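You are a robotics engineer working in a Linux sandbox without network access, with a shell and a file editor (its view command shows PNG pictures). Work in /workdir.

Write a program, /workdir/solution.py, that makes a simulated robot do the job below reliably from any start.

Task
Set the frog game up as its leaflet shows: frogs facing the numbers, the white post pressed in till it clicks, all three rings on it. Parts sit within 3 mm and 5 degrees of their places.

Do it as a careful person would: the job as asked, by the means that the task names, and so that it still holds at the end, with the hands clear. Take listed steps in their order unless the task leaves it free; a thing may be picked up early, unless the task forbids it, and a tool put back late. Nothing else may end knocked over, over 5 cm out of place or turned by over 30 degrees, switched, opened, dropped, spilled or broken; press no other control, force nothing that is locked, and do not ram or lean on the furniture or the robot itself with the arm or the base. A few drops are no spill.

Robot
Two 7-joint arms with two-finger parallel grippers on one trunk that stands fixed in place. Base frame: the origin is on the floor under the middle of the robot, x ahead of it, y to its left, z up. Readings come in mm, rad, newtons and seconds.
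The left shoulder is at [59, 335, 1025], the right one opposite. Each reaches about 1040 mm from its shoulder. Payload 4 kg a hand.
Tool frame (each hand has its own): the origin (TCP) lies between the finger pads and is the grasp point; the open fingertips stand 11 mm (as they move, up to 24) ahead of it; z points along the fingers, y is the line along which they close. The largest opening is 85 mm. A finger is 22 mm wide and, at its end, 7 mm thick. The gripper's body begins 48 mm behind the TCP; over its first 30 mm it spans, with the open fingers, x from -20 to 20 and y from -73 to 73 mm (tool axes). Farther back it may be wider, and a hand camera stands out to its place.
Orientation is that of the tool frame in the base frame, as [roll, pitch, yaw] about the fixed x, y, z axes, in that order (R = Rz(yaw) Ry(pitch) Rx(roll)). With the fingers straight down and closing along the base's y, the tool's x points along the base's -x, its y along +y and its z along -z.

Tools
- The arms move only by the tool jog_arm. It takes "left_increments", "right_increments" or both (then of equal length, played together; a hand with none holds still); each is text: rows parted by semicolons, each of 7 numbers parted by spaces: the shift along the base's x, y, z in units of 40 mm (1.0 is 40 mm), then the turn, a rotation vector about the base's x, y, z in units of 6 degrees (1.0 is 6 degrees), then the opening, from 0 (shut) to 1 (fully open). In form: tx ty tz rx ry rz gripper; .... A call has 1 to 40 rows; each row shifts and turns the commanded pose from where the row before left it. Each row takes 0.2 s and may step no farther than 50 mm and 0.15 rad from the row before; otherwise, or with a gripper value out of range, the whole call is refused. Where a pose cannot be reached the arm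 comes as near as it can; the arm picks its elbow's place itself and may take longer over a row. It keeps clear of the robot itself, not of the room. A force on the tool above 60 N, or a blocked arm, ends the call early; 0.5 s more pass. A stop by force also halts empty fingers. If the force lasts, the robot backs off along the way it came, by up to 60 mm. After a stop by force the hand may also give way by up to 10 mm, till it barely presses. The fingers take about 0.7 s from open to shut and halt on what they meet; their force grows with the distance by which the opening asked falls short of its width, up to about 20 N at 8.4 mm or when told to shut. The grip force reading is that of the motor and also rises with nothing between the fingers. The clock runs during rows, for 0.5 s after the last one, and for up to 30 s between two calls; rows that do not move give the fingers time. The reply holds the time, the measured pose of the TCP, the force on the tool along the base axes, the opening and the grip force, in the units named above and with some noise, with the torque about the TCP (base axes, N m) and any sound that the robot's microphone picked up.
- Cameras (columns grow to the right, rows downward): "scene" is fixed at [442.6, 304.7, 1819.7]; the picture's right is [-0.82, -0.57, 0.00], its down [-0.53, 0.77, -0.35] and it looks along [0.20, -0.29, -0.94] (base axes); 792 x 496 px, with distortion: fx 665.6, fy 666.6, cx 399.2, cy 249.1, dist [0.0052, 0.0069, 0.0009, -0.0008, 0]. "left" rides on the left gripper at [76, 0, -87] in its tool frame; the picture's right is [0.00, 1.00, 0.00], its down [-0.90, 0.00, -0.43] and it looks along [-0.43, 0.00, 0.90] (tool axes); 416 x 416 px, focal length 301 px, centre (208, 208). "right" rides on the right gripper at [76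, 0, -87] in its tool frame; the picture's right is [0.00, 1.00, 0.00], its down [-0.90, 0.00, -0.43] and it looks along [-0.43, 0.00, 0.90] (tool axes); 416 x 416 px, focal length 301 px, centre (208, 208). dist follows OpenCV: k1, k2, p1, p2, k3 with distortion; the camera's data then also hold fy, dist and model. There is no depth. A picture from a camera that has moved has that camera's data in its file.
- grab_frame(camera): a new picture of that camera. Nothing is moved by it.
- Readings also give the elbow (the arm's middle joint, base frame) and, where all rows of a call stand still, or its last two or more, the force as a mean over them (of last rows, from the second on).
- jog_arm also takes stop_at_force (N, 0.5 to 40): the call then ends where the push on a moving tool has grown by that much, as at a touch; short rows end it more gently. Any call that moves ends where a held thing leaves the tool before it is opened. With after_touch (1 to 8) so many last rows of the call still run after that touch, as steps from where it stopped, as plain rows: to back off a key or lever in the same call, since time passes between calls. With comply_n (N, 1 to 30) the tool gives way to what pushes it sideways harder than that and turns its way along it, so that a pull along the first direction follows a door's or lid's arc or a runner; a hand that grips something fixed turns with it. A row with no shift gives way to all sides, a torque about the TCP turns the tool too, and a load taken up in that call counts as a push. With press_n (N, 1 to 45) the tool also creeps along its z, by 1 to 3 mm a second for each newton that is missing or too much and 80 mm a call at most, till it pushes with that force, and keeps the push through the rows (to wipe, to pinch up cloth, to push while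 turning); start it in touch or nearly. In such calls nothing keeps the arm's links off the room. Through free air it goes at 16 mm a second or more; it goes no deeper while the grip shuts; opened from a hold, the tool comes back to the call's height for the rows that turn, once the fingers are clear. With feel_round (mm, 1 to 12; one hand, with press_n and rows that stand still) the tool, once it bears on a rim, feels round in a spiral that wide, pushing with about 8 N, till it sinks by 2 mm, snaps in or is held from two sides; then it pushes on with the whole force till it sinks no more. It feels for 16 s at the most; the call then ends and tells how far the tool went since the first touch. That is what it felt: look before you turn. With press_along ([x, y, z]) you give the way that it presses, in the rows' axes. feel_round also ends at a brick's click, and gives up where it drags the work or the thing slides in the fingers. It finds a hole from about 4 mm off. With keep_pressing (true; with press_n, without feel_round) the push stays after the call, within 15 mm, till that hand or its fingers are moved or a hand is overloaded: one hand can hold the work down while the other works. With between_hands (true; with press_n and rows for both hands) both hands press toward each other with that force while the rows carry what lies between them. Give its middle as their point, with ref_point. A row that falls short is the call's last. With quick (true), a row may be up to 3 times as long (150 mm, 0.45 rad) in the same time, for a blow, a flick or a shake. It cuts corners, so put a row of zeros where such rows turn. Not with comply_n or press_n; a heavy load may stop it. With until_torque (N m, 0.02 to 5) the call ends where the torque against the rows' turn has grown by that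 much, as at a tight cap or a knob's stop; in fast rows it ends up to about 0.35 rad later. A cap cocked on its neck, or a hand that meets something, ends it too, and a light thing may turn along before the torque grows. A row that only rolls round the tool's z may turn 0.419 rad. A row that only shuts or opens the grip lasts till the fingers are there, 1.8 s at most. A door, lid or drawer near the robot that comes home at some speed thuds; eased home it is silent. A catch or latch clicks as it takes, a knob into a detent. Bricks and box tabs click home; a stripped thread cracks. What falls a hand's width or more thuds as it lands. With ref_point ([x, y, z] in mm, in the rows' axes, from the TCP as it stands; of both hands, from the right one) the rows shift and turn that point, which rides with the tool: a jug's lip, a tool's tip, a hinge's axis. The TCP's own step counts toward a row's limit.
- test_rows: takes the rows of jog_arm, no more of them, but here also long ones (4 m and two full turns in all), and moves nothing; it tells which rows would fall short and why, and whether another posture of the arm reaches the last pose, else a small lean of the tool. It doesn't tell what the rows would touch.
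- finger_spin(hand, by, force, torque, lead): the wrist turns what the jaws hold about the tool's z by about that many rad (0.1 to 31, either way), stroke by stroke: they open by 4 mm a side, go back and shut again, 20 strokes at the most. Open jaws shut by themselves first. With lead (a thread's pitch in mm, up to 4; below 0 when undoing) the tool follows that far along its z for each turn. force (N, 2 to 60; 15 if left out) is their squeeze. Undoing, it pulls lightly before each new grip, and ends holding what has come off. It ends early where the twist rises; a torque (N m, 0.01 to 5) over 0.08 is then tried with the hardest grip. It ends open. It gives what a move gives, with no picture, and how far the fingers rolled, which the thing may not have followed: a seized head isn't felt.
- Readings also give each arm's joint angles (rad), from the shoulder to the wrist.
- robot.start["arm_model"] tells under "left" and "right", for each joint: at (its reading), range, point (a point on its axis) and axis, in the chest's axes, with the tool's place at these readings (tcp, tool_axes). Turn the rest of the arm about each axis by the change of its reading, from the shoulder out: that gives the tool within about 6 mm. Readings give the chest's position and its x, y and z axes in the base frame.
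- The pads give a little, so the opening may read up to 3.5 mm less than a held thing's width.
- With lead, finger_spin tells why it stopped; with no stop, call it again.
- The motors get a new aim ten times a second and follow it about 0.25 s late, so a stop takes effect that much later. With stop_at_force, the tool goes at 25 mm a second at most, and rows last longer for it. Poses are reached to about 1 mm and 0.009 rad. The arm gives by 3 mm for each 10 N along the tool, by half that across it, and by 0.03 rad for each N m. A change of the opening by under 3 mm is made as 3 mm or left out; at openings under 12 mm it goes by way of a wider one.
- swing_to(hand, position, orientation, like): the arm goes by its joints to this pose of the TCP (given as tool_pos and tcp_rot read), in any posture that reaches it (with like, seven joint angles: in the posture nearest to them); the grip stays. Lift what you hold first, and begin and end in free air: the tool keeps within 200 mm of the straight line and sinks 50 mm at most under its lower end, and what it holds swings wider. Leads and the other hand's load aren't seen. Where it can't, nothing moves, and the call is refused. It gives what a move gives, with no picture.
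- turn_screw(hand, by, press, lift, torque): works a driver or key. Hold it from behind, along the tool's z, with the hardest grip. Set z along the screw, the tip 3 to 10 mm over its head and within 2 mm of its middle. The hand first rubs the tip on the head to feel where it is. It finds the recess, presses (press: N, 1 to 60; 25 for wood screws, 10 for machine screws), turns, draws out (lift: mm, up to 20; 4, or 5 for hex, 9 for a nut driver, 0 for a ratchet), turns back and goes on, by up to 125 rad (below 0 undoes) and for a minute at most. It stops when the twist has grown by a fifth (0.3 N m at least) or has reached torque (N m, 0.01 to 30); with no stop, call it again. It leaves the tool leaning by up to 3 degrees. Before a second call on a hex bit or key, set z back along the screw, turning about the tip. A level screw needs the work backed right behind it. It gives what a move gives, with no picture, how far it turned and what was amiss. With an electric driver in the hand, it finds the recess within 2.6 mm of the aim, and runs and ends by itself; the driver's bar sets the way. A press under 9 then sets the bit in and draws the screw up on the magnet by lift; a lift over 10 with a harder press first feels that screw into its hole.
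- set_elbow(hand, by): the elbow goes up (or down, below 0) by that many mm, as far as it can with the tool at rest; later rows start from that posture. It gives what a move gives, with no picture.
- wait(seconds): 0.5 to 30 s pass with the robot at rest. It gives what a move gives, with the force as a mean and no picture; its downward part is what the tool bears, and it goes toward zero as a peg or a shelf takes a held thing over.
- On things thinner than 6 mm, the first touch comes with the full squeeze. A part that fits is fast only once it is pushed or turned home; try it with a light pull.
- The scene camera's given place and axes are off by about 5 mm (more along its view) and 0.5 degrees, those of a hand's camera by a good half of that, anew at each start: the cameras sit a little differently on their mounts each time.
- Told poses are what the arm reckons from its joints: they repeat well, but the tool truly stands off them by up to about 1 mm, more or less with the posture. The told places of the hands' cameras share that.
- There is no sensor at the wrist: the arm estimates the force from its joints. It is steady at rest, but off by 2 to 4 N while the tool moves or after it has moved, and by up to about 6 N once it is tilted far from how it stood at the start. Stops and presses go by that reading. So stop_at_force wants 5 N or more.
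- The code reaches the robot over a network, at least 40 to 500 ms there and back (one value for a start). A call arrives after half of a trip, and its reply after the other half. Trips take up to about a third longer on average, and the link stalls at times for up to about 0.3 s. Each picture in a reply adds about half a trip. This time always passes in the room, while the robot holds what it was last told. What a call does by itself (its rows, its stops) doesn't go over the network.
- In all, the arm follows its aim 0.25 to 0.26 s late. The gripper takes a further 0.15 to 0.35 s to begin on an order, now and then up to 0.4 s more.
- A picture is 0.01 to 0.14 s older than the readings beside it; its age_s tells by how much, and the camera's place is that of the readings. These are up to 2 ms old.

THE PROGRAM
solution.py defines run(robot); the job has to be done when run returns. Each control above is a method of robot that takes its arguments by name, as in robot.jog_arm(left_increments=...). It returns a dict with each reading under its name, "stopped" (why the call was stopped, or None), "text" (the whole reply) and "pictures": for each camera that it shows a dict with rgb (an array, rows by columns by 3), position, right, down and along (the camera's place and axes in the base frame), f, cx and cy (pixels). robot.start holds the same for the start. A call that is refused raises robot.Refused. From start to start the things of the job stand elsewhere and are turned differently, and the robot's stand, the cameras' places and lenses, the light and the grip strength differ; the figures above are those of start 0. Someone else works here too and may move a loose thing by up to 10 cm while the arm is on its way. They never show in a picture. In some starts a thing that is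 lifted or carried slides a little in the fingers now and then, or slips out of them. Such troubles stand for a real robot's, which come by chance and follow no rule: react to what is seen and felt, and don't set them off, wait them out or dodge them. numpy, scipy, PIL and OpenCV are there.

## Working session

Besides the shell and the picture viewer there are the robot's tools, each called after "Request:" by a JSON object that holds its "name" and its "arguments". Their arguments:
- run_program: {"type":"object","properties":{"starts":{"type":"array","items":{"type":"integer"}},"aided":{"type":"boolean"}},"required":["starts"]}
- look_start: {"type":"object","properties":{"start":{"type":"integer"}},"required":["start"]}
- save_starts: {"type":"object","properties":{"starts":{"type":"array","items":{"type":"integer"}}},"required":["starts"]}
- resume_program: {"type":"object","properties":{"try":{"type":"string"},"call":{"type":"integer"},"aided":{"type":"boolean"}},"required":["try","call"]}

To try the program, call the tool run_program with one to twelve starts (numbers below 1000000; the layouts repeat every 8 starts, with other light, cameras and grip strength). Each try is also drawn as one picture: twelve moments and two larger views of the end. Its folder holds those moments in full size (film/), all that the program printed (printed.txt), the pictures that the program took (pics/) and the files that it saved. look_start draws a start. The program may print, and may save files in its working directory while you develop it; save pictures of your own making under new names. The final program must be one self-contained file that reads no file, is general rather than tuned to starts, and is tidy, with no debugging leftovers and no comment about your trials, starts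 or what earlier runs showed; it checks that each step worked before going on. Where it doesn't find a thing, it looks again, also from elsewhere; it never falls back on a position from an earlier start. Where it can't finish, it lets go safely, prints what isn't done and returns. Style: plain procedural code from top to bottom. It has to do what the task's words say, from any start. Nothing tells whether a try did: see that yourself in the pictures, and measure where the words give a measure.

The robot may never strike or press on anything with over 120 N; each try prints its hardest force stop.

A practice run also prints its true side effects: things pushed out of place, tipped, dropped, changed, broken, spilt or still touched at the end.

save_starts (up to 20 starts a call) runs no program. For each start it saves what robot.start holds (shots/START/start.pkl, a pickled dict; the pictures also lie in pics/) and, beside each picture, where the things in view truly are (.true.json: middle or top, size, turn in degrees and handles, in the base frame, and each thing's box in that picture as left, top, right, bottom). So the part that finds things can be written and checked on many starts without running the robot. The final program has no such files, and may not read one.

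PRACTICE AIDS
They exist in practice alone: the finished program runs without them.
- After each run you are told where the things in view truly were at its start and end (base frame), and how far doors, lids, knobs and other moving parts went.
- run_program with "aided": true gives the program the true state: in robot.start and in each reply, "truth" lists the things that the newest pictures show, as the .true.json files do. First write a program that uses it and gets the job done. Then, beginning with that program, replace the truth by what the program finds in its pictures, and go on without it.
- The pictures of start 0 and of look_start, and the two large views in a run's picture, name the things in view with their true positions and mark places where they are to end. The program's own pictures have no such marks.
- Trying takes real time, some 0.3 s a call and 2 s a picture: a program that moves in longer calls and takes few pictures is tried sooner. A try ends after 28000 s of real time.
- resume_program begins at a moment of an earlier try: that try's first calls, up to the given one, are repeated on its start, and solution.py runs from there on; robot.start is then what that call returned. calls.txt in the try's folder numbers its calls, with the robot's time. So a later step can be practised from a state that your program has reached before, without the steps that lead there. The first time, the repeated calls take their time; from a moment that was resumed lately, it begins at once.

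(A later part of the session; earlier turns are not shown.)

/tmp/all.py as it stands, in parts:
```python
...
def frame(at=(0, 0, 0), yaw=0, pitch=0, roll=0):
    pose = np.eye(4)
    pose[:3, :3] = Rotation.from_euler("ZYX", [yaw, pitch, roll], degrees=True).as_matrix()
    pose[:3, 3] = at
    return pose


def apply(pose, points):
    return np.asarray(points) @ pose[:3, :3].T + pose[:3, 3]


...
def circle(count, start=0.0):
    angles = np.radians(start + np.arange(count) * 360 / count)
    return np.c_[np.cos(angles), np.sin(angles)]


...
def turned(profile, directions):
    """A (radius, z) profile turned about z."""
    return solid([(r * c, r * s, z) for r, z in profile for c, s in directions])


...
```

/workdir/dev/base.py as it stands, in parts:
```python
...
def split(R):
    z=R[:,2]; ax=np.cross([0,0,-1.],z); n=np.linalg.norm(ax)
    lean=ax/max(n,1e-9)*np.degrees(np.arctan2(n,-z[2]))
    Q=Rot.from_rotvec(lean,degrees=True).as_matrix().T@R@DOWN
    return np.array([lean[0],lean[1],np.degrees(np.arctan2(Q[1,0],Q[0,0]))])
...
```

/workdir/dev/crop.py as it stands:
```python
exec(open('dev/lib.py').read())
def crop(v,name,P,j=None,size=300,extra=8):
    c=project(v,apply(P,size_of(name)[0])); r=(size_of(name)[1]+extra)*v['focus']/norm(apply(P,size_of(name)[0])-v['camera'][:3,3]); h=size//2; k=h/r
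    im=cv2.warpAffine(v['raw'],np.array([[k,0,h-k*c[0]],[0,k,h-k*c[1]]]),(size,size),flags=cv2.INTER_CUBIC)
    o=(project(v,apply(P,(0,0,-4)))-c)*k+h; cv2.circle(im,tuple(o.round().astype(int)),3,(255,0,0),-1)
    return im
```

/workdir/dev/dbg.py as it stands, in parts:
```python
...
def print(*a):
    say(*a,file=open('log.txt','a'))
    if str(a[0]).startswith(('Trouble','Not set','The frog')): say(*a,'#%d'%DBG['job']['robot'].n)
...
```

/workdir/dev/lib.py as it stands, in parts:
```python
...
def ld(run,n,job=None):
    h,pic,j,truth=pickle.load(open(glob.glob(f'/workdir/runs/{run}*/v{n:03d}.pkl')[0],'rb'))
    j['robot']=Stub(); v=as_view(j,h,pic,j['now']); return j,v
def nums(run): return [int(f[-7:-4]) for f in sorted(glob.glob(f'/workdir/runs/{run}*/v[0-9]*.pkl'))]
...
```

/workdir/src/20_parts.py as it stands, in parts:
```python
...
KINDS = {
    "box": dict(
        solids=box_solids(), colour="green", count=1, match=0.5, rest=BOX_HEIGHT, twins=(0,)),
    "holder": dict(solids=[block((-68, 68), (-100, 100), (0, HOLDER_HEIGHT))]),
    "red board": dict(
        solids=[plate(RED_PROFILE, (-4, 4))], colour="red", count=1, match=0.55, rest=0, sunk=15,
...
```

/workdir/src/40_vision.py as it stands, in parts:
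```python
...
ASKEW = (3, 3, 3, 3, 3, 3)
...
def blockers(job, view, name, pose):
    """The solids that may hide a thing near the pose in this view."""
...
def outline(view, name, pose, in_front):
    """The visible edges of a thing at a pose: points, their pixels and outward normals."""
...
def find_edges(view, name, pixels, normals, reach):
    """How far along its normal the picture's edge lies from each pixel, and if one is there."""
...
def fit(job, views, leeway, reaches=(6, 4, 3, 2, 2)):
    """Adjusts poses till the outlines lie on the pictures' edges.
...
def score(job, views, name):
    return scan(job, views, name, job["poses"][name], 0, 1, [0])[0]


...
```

View /workdir/v/a.png

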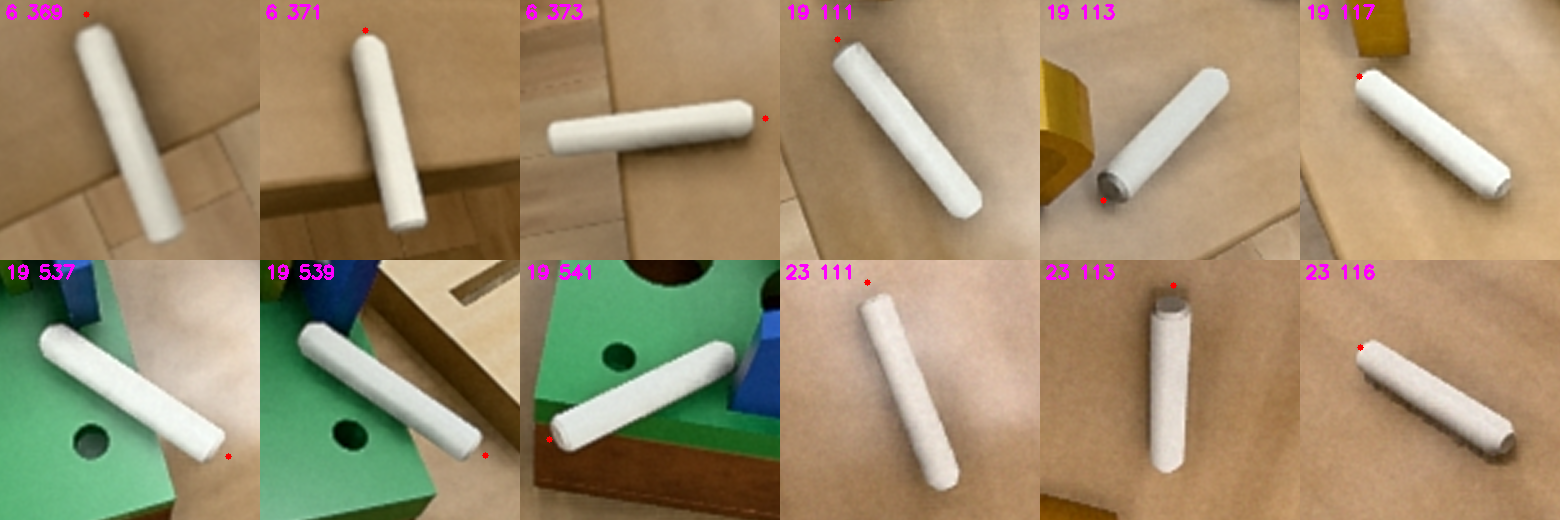

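```bash
cd /workdir; grep -H "identify post" runs/0[12]*/log.txt | cut -c1-170; cat > dev/e20.py <<'E'
exec(open('dev/crop.py').read())
import re
if len(sys.argv)>1:
    POST_PROFILE=eval(sys.argv[1]); KINDS['post']['solids']=[turned(POST_PROFILE,circle(24))]
FLIP=frame((0,0,56),roll=180)
def misfit(job,views,pose):
    out=[]
    for v in views:
        pts,px,nr=outline(v,'post',pose,blockers(job,v,'post',pose))
        off,ok=find_edges(v,'post',px,nr,2); z=apply(inv(pose),pts)[:,2]; e=(abs(z-28)>24)
        out.append(np.mean(np.minimum(np.where(ok,off,1)[e]**2,1)))
    return np.array(out)
for f in sorted(glob.glob('runs/02*/log.txt')):
  run=f.split('/')[1]
  for m in re.finditer(r'#(\d+) identify post .*tilt (8|9)\d',open(f).read()):
    n=int(m[1]); N=nums(run); i=N.index(n); job=ld(run,N[i+1])[0]; P=job['poses']['post']; views=[ld(run,k)[1] for k in N[i-2:i+1]]; job['held']={}
    if run=='024_start6': P=P@FLIP
    R=[]
    for Q in (P,P@FLIP):
        trial=dict(job,poses={**job['poses'],'post':Q}); vs=[dict(v) for v in views]; fit(trial,vs,{'post':ASKEW},(3,2,2,2)); Q=trial['poses']['post']
        R.append((score(trial,vs,'post'),misfit(trial,vs,Q)))
    print(run,n,'right %.3f'%R[0][0],R[0][1].round(2),'wrong %.3f'%R[1][0],R[1][1].round(2))
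E
python dev/e20.py; python dev/e20.py "[(4.4,0),(5,0.6),(5,53.5),(3,56)]"
```

```text
runs/020_start19/log.txt:  #121 identify post [ 543. -272.  768.] -> no 0.79
runs/020_start19/log.txt:  #129 identify post [ 542. -272.  768.] -> (540.1 -242.2 745.0 | 98.6 -86.2 0.0) tilt 86 score 0.68 
runs/020_start23/log.txt:  #102 identify post [ 526. -321.  768.] -> (532.2 -348.9 745.0 | -81.1 -88.7 0.0) tilt 89 score 0.77 
runs/020_start23/log.txt:  #633 identify post [618. -65. 768.] -> no 0.22
runs/020_start23/log.txt:  #641 identify post [ 604. -108.  768.] -> (634.0 -108.6 745.0 | 2.4 -88.8 0.0) tilt 89 score 0.76 
runs/022_start19/log.txt:  #117 identify post [ 527. -269.  768.] -> (517.6 -240.5 745.1 | 109.1 -89.2 -0.0) tilt 89 score 0.81 
runs/022_start19/log.txt:  #541 identify post [ 597. -110.  832.] -> (578.7 -124.6 809.1 | -155.2 -89.4 -0.0) tilt 89 score 0.89 
runs/022_start23/log.txt:  #107 identify post [ 566. -318.  768.] -> no 0.34
runs/022_start23/log.txt:  #116 identify post [ 566. -317.  768.] -> (564.6 -292.0 745.1 | 96.7 -87.5 -0.0) tilt 87 score 0.77 
runs/024_start6/log.txt:  #373 identify post [ 506. -127.  768.] -> (529.4 -130.2 745.1 | -4.4 -88.8 0.0) tilt 89 score 0.79 
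020_start19 129 right 0.793 [0.58 0.09 0.61] wrong 0.801 [0.49 0.09 0.64]
020_start23 102 right 0.808 [0.62 0.26 0.46] wrong 0.806 [0.6  0.27 0.55]
020_start23 641 right 0.783 [0.33 0.32 0.45] wrong 0.773 [0.5  0.41 0.46]
022_start19 117 right 0.826 [0.15 0.27 0.48] wrong 0.820 [0.46 0.18 0.5 ]
022_start19 541 right 0.894 [0.23 0.24 0.42] wrong 0.888 [0.34 0.45 0.58]
022_start23 116 right 0.785 [0.65 0.47 0.43] wrong 0.768 [0.51 0.41 0.57]
024_start6 373 right 0.859 [0.36 0.47 0.46] wrong 0.846 [0.34 0.5  0.38]
020_start19 129 right 0.790 [0.56 0.1  0.67] wrong 0.767 [0.56 0.14 0.82]
020_start23 102 right 0.809 [0.62 0.34 0.49] wrong 0.809 [0.58 0.29 0.59]
020_start23 641 right 0.787 [0.21 0.26 0.41] wrong 0.770 [0.52 0.36 0.51]
022_start19 117 right 0.825 [0.08 0.29 0.47] wrong 0.816 [0.57 0.1  0.45]
022_start19 541 right 0.892 [0.18 0.15 0.33] wrong 0.883 [0.35 0.58 0.72]
022_start23 116 right 0.778 [0.58 0.57 0.48] wrong 0.764 [0.51 0.37 0.63]
024_start6 373 right 0.862 [0.31 0.34 0.31] wrong 0.836 [0.34 0.54 0.49]
```

```bash
cd /workdir && ls && wc -l src/*.py && cat src/00_head.py src/10_geometry.py src/20_parts.py
```

```text
bak
dev
pics
runs
shots
solution.py
src
start0
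v
   17 src/00_head.py
  125 src/10_geometry.py
  197 src/20_parts.py
  278 src/30_arms.py
  336 src/40_vision.py
  355 src/50_find.py
  278 src/60_plan.py
  234 src/70_handle.py
  106 src/80_run.py
 1926 total
"""Sets up the frog game in the order of its leaflet.

Lengths are in mm, angles in degrees, and poses are 4 x 4 matrices in the robot's base frame.
All that is known about the scene is kept in the dict `job`. A step that has not worked raises
RuntimeError, upon which the hands are cleared and the step is begun anew.
"""

from functools import lru_cache
from itertools import product

import cv2
import numpy as np
from numpy.linalg import inv, norm
from scipy.ndimage import maximum_filter1d
from scipy.spatial import ConvexHull
from scipy.spatial.transform import Rotation

# ---------------------------------------------------------------- poses and solids

UP = np.array([0.0, 0.0, 1.0])


def frame(at=(0, 0, 0), yaw=0, pitch=0, roll=0):
    pose = np.eye(4)
    pose[:3, :3] = Rotation.from_euler("ZYX", [yaw, pitch, roll], degrees=True).as_matrix()
    pose[:3, 3] = at
    return pose


def apply(pose, points):
    return np.asarray(points) @ pose[:3, :3].T + pose[:3, 3]


def shifted(poses, by):
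    """One or several poses, moved along the base's axes."""
    moved = np.array(poses)
    moved[..., :3, 3] += by
    return moved


def raised(poses, height):
    return shifted(poses, UP * height)


def nudged(pose, change):
    """The pose after a shift and a turn (a rotation vector) in its own axes."""
    step = shifted(np.eye(4), change[:3])
    step[:3, :3] = Rotation.from_rotvec(change[3:], degrees=True).as_matrix()
    return pose @ step


def difference(first, second):
    """The shift and turn, in the first pose's axes, that lead to the second."""
    step = inv(first) @ second
    return np.r_[step[:3, 3], Rotation.from_matrix(step[:3, :3]).as_rotvec(degrees=True)]


def close(first, second, distance, angle):
    change = difference(first, second)
    return norm(change[:3]) <= distance and norm(change[3:]) <= angle


def heading(pose):
    return np.degrees(np.arctan2(pose[1, 0], pose[0, 0]))


def tilt_of(pose):
    return angle_between(pose[:3, 2], UP)


def bearing(azimuth, tilt):
    """The direction that leans by the tilt off the vertical, toward the azimuth."""
    return frame(yaw=azimuth, pitch=tilt)[:3, 2]


def unit(vectors):
    return vectors / (norm(vectors, axis=-1, keepdims=True) + 1e-9)


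def dot(first, second):
    return np.sum(first * second, axis=-1)


def angle_between(first, second):
    return np.degrees(np.arccos(np.clip(dot(unit(first), unit(second)), -1, 1)))


def ramp(value, none, full):
    return np.clip((value - none) / (full - none), 0, 1)


def circle(count, start=0.0):
    angles = np.radians(start + np.arange(count) * 360 / count)
    return np.c_[np.cos(angles), np.sin(angles)]


def solid(points):
    """A convex body: its corners and its face planes."""
    points = np.array(points, float)
    hull = ConvexHull(points)
    return points[hull.vertices], np.unique(hull.equations.round(5), axis=0)


def placed(pose, solids):
    back = inv(pose)
    return [(apply(pose, corners), planes @ back) for corners, planes in solids]


def block(xs, ys, zs):
    return solid(list(product(xs, ys, zs)))


def plate(profile, xs):
    """A (y, z) profile drawn out along x."""
    return solid([(x, y, z) for x in xs for y, z in profile])


def turned(profile, directions):
    """A (radius, z) profile turned about z."""
    return solid([(r * c, r * s, z) for r, z in profile for c, s in directions])


def egg(centre, radii, pitch=0):
    """An ellipsoid with fine corners for its outline and few planes for speed."""
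    fine, rough = (turned(circle(count, 90), circle(count))[0] for count in (24, 8))
    pose = frame(centre, pitch=pitch)
    return apply(pose, fine * radii), solid(apply(pose, rough * radii * 1.08))[1]


def skin(solids, step):
    """Points about a step apart all over the solids."""
    points = []
    for corners, _ in solids:
        triangles = corners[ConvexHull(corners).simplices]
        count = int(norm(triangles - np.roll(triangles, 1, axis=1), axis=-1).max() / step) + 1
        shares = [(i, j, count - i - j) for i in range(count + 1) for j in range(count + 1 - i)]
        spread = (np.array(shares) / count @ triangles).reshape(-1, 3)
        _, firsts = np.unique(np.round(spread / step), axis=0, return_index=True)
        points += [spread[firsts]] + ([corners] if len(corners) < 30 else [])
    return np.vstack(points)


# ---------------------------------------------------------------- the game's parts
# The box's frame lies in the middle of its top, x away from the numbers. A part's frame lies
# in the middle of its underside; the spinner's lies in the middle of its axle.

BOX_HEIGHT, HOLDER_HEIGHT = 64, 20
POST_HOLE = (-78, -92)
HOLDER_FROM_BOARD, POST_IN_HOLDER = (-52, 0, -5), (-40, -80, 0)
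HOLES = [(-68, 0), (-68, 48), (-68, -48), (-22, 0), (-22, 61), (-22, -61)]
PEGS = [(46, 0), (50, 58), (50, -58)]
SLOTS = [((90, 0), (4.25, 85.35))]
SLOTS += [((15, y), (60.3, 4.25)) for y in (100, -100)]
SLOTS += [((-22, y), (8.3, 3.3)) for y in (84.5, 37.5, -37.5, -84.5)]


def box_solids():
    solids = [block((-100, 100), (-110, 110), (-BOX_HEIGHT, 0))]
    solids += [block((x - 4, x + 4), (y - 4, y + 4), (0, 8.5)) for x, y in PEGS]
    return solids + [block((-30, -14), (y - 3, y + 3), (0, 28)) for y in (23, -23)]


def box_rims():
    """Points on the edges of the box's green top, and the directions off the green."""
    points, outward = [], []
    for centre, radius, count in [(hole, 15.3, 24) for hole in HOLES] + [(POST_HOLE, 5.1, 12)]:
        points += list(centre + radius * circle(count))
        outward += list(-circle(count))
    for centre, half, way in [(*slot, -1) for slot in SLOTS] + [((0, 0), (100, 110), 1)]:
        for normal in circle(4).round():
            along = normal[::-1] * half
            for share in np.linspace(-1, 1, int(norm(along) / 3) + 4)[1:-1]:
                points.append(centre + normal * half + share * along)
                outward.append(way * normal)
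    return np.pad(points, ((0, 0), (0, 1))), np.pad(outward, ((0, 0), (0, 1)))


def frog_solids(size):
    """A frog that faces -x, on its base."""
    eggs = [((4.2, 0, 18.4), (24.4, 18.4, 14.3), 29), ((-15.4, 0, 25), (14.3, 18.1, 5.9), -7),
            ((-10.5, 0, 40), (15.8, 18.2, 6.6), 37.5)]
    for side in (1, -1):
        eggs += [((10.5, 17.9 * side, 10.2), (14, 5.4, 7.8), 0),
                 ((-9.7, 10.4 * side, 47.7), (5.1, 5.1, 5.1), 0),
                 ((-14, 14.2 * side, 12.4), (4.2, 4.2, 12), 4),
                 ((-18.6, 14.3 * side, 1.4), (7.6, 5.8, 3), 0)]
    base = block((-26.3 * size, 26.3 * size), (-23 * size, 23 * size), (0, 11))
    return [base] + [egg(size * np.array(centre) + 11 * UP, size * np.array(radii), pitch)
                     for centre, radii, pitch in eggs]


def spinner_solids():
    """Two red discs, the paddles between them and the axle."""
    pieces = [(16, -17, -14), (16, 14, 17), (13, -14, 14), (2.3, -28, 28)]
    return placed(frame(roll=90), [turned([(radius, start), (radius, end)], circle(8, 22.5))
                                   for radius, start, end in pieces])


def bridge_solids():
    outer = [(26.5, 0), (26.5, 23.5), (24.7, 31.2), (18.6, 37.1), (10.2, 40.6), (0, 42.2)]
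    inner = [(20.5, 0), (20.5, 23), (19.5, 28.7), (14.6, 32.7), (7.9, 35.1), (0, 36)]
    return [plate(np.array(outer[i:i + 2] + inner[i:i + 2]) * (side, 1), (-8, 8))
            for i in range(5) for side in (1, -1)]


def ring_solids():
    profile = [(8, 0), (13.3, 0), (14.3, 1), (14.3, 8), (13.3, 9), (8, 9), (7, 8), (7, 1)]
    around = np.tile(circle(32), (2, 1))
    return [turned(profile, around[i:i + 5]) for i in range(0, 32, 4)]


RED_PROFILE = [(85, 0), (85, 98), (50, 118), (-50, 118), (-85, 98), (-85, 0)]
BLUE_PROFILE = [(60, 0), (60, 46), (-40, 92), (-60, 92), (-60, 0)]
POST_PROFILE = [(4.2, 0), (5, 1), (5, 54), (3.5, 56)]
ALL_ROUND = tuple(range(0, 360, 15))

# match:   the least score with which near pictures show the part
# rest:    how high its frame is when it stands; sunk: how deep it stands in the holder
# twins:   turns about z that leave it looking the same
# sides:   turns about z at which the fingers close on it when it stands, and its width there
# holds:   spots where the pads may lie, and how high these are over what it stands on
# across:  a second such turn and width, for when it has fallen over
# rights:  a tilt from which it settles on its base by itself
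# pivot:   by about how much it may turn between the pads
# faceted: whether the edges between its faces show in pictures
# entry:   how far it goes down from first meeting the box to its seat
KINDS = {
    "box": dict(
        solids=box_solids(), colour="green", count=1, match=0.5, rest=BOX_HEIGHT, twins=(0,)),
    "holder": dict(solids=[block((-68, 68), (-100, 100), (0, HOLDER_HEIGHT))]),
    "red board": dict(
        solids=[plate(RED_PROFILE, (-4, 4))], colour="red", count=1, match=0.55, rest=0, sunk=15,
        twins=(0,), sides=(90, 270), width=8, pivot=3, entry=11, faceted=True,
        holds=[((0, y, min(96, 122 - 0.6 * abs(y))), 60) for y in range(-60, 61, 15)]),
    "blue board": dict(
        solids=[plate(BLUE_PROFILE, (-4, 4))], colour="blue", count=2, match=0.55, rest=0, sunk=15,
        twins=(0,), sides=(90, 270), width=8, pivot=3, entry=11, faceted=True,
        holds=[((0, y, 50 - 0.46 * y), 30) for y in range(-30, 31, 15)]),
    "big frog": dict(
        solids=frog_solids(1), colour="brass", count=1, match=0.5, rest=0,
        twins=(0,), sides=(180, 0), width=46, across=(90, 52.6), rights=35, pivot=3, entry=9,
        faceted=True, holds=[((x, 0, 8), 8) for x in (1, -6, -13)]),
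    "small frog": dict(
        solids=frog_solids(0.65), colour="brass", count=2, match=0.46, rest=0,
        twins=(0,), sides=(180, 0), width=30, across=(90, 34.2), rights=35, pivot=3, entry=9,
        faceted=True, holds=[((x, 0, 7.5), 7.5) for x in (1, -4, -9)]),
    "spinner": dict(
        solids=spinner_solids(), colour="red", count=1, match=0.36, rest=14.8,
        twins=(0, 180), sides=(0, 180), width=56, across=(90, 29.6), pivot=0.01, entry=10,
        holds=[((0, 0, 0), 14)]),
    "bridge": dict(
        solids=bridge_solids(), colour="brass", count=2, match=0.46, rest=0,
        twins=(0, 180), sides=(90, 270), width=16, across=(0, 53), pivot=3, entry=10, faceted=True,
        holds=[((0, 0, 38), 24)]),
    "ring": dict(
        solids=ring_solids(), colour="brass", count=3, match=0.5, rest=0,
        twins=ALL_ROUND, sides=ALL_ROUND, width=28.6, pivot=0.6, entry=45,
        holds=[((0, 0, 4.5), 4.5)]),
    "post": dict(
        solids=[turned(POST_PROFILE, circle(24))], colour="white", count=1, match=0.34, rest=0,
        sunk=13, twins=ALL_ROUND, sides=ALL_ROUND, width=10, pivot=3, entry=11,
        holds=[((0, 0, 44), 26)]),
}
RIMS = box_rims()

# The leaflet's steps: each kind of part with its seat in the box's frame.
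STEPS = [
    ("small frog", frame((*PEGS[2], 0))),
    ("small frog", frame((*PEGS[1], 0))),
    ("big frog", frame((*PEGS[0], 0))),
    ("spinner", frame((-22, 0, 20))),
    ("bridge", frame((-22, 61, -9))),
    ("bridge", frame((-22, -61, -9))),
    ("red board", frame((90, 0, -11))),
    ("blue board", frame((15, 100, -11), 90)),
    ("blue board", frame((15, -100, -11), 90)),
    ("post", frame((*POST_HOLE, -10.5))),
    ("ring", frame((*POST_HOLE, 0))),
    ("ring", frame((*POST_HOLE, 9))),
    ("ring", frame((*POST_HOLE, 18))),
]


def kind_of(name):
    return name.rstrip(" 123")


def facts(name):
    return KINDS[kind_of(name)]


def names_of(kind):
    count = KINDS[kind]["count"]
    return [kind] if count == 1 else [f"{kind} {i + 1}" for i in range(count)]


@lru_cache(None)
def corners_of(name):
    return np.vstack([corners for corners, _ in facts(name)["solids"]])


@lru_cache(None)
def facets_of(name):
    """The solid whose edges show on a faceted part, and after it those that may cover them."""
    return facts(name)["solids"] if "frog" in name else [solid(corners_of(name))]


def size_of(name):
    """The middle of a thing in its own frame, and its radius about that."""
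    corners = corners_of(name)
    middle = (corners.min(0) + corners.max(0)) / 2
    return middle, norm(corners - middle, axis=1).max()


def solids_of(job, names):
    return [body for name in names for body in placed(job["poses"][name], facts(name)["solids"])]


def put_at(job, name, pose):
    """Notes where a thing is. Seated parts go with the box."""
    job["poses"][name] = pose
    if name == "box":
        for part, seat in job["seated"].items():
            job["poses"][part] = pose @ seat


def forget(job, name):
    """Strikes a thing from the notes. Seated parts come back when the box is found again."""
    job["seated"].pop(name, None)
    job["last seen"][name] = job["poses"][name]
    for gone in [name, *job["seated"]] if name == "box" else [name]:
        del job["poses"][gone]


def open_steps(job):
    return [(kind, seat) for kind, seat in STEPS
            if not any(close(seat, taken, 1, 360) for taken in job["seated"].values())]
```

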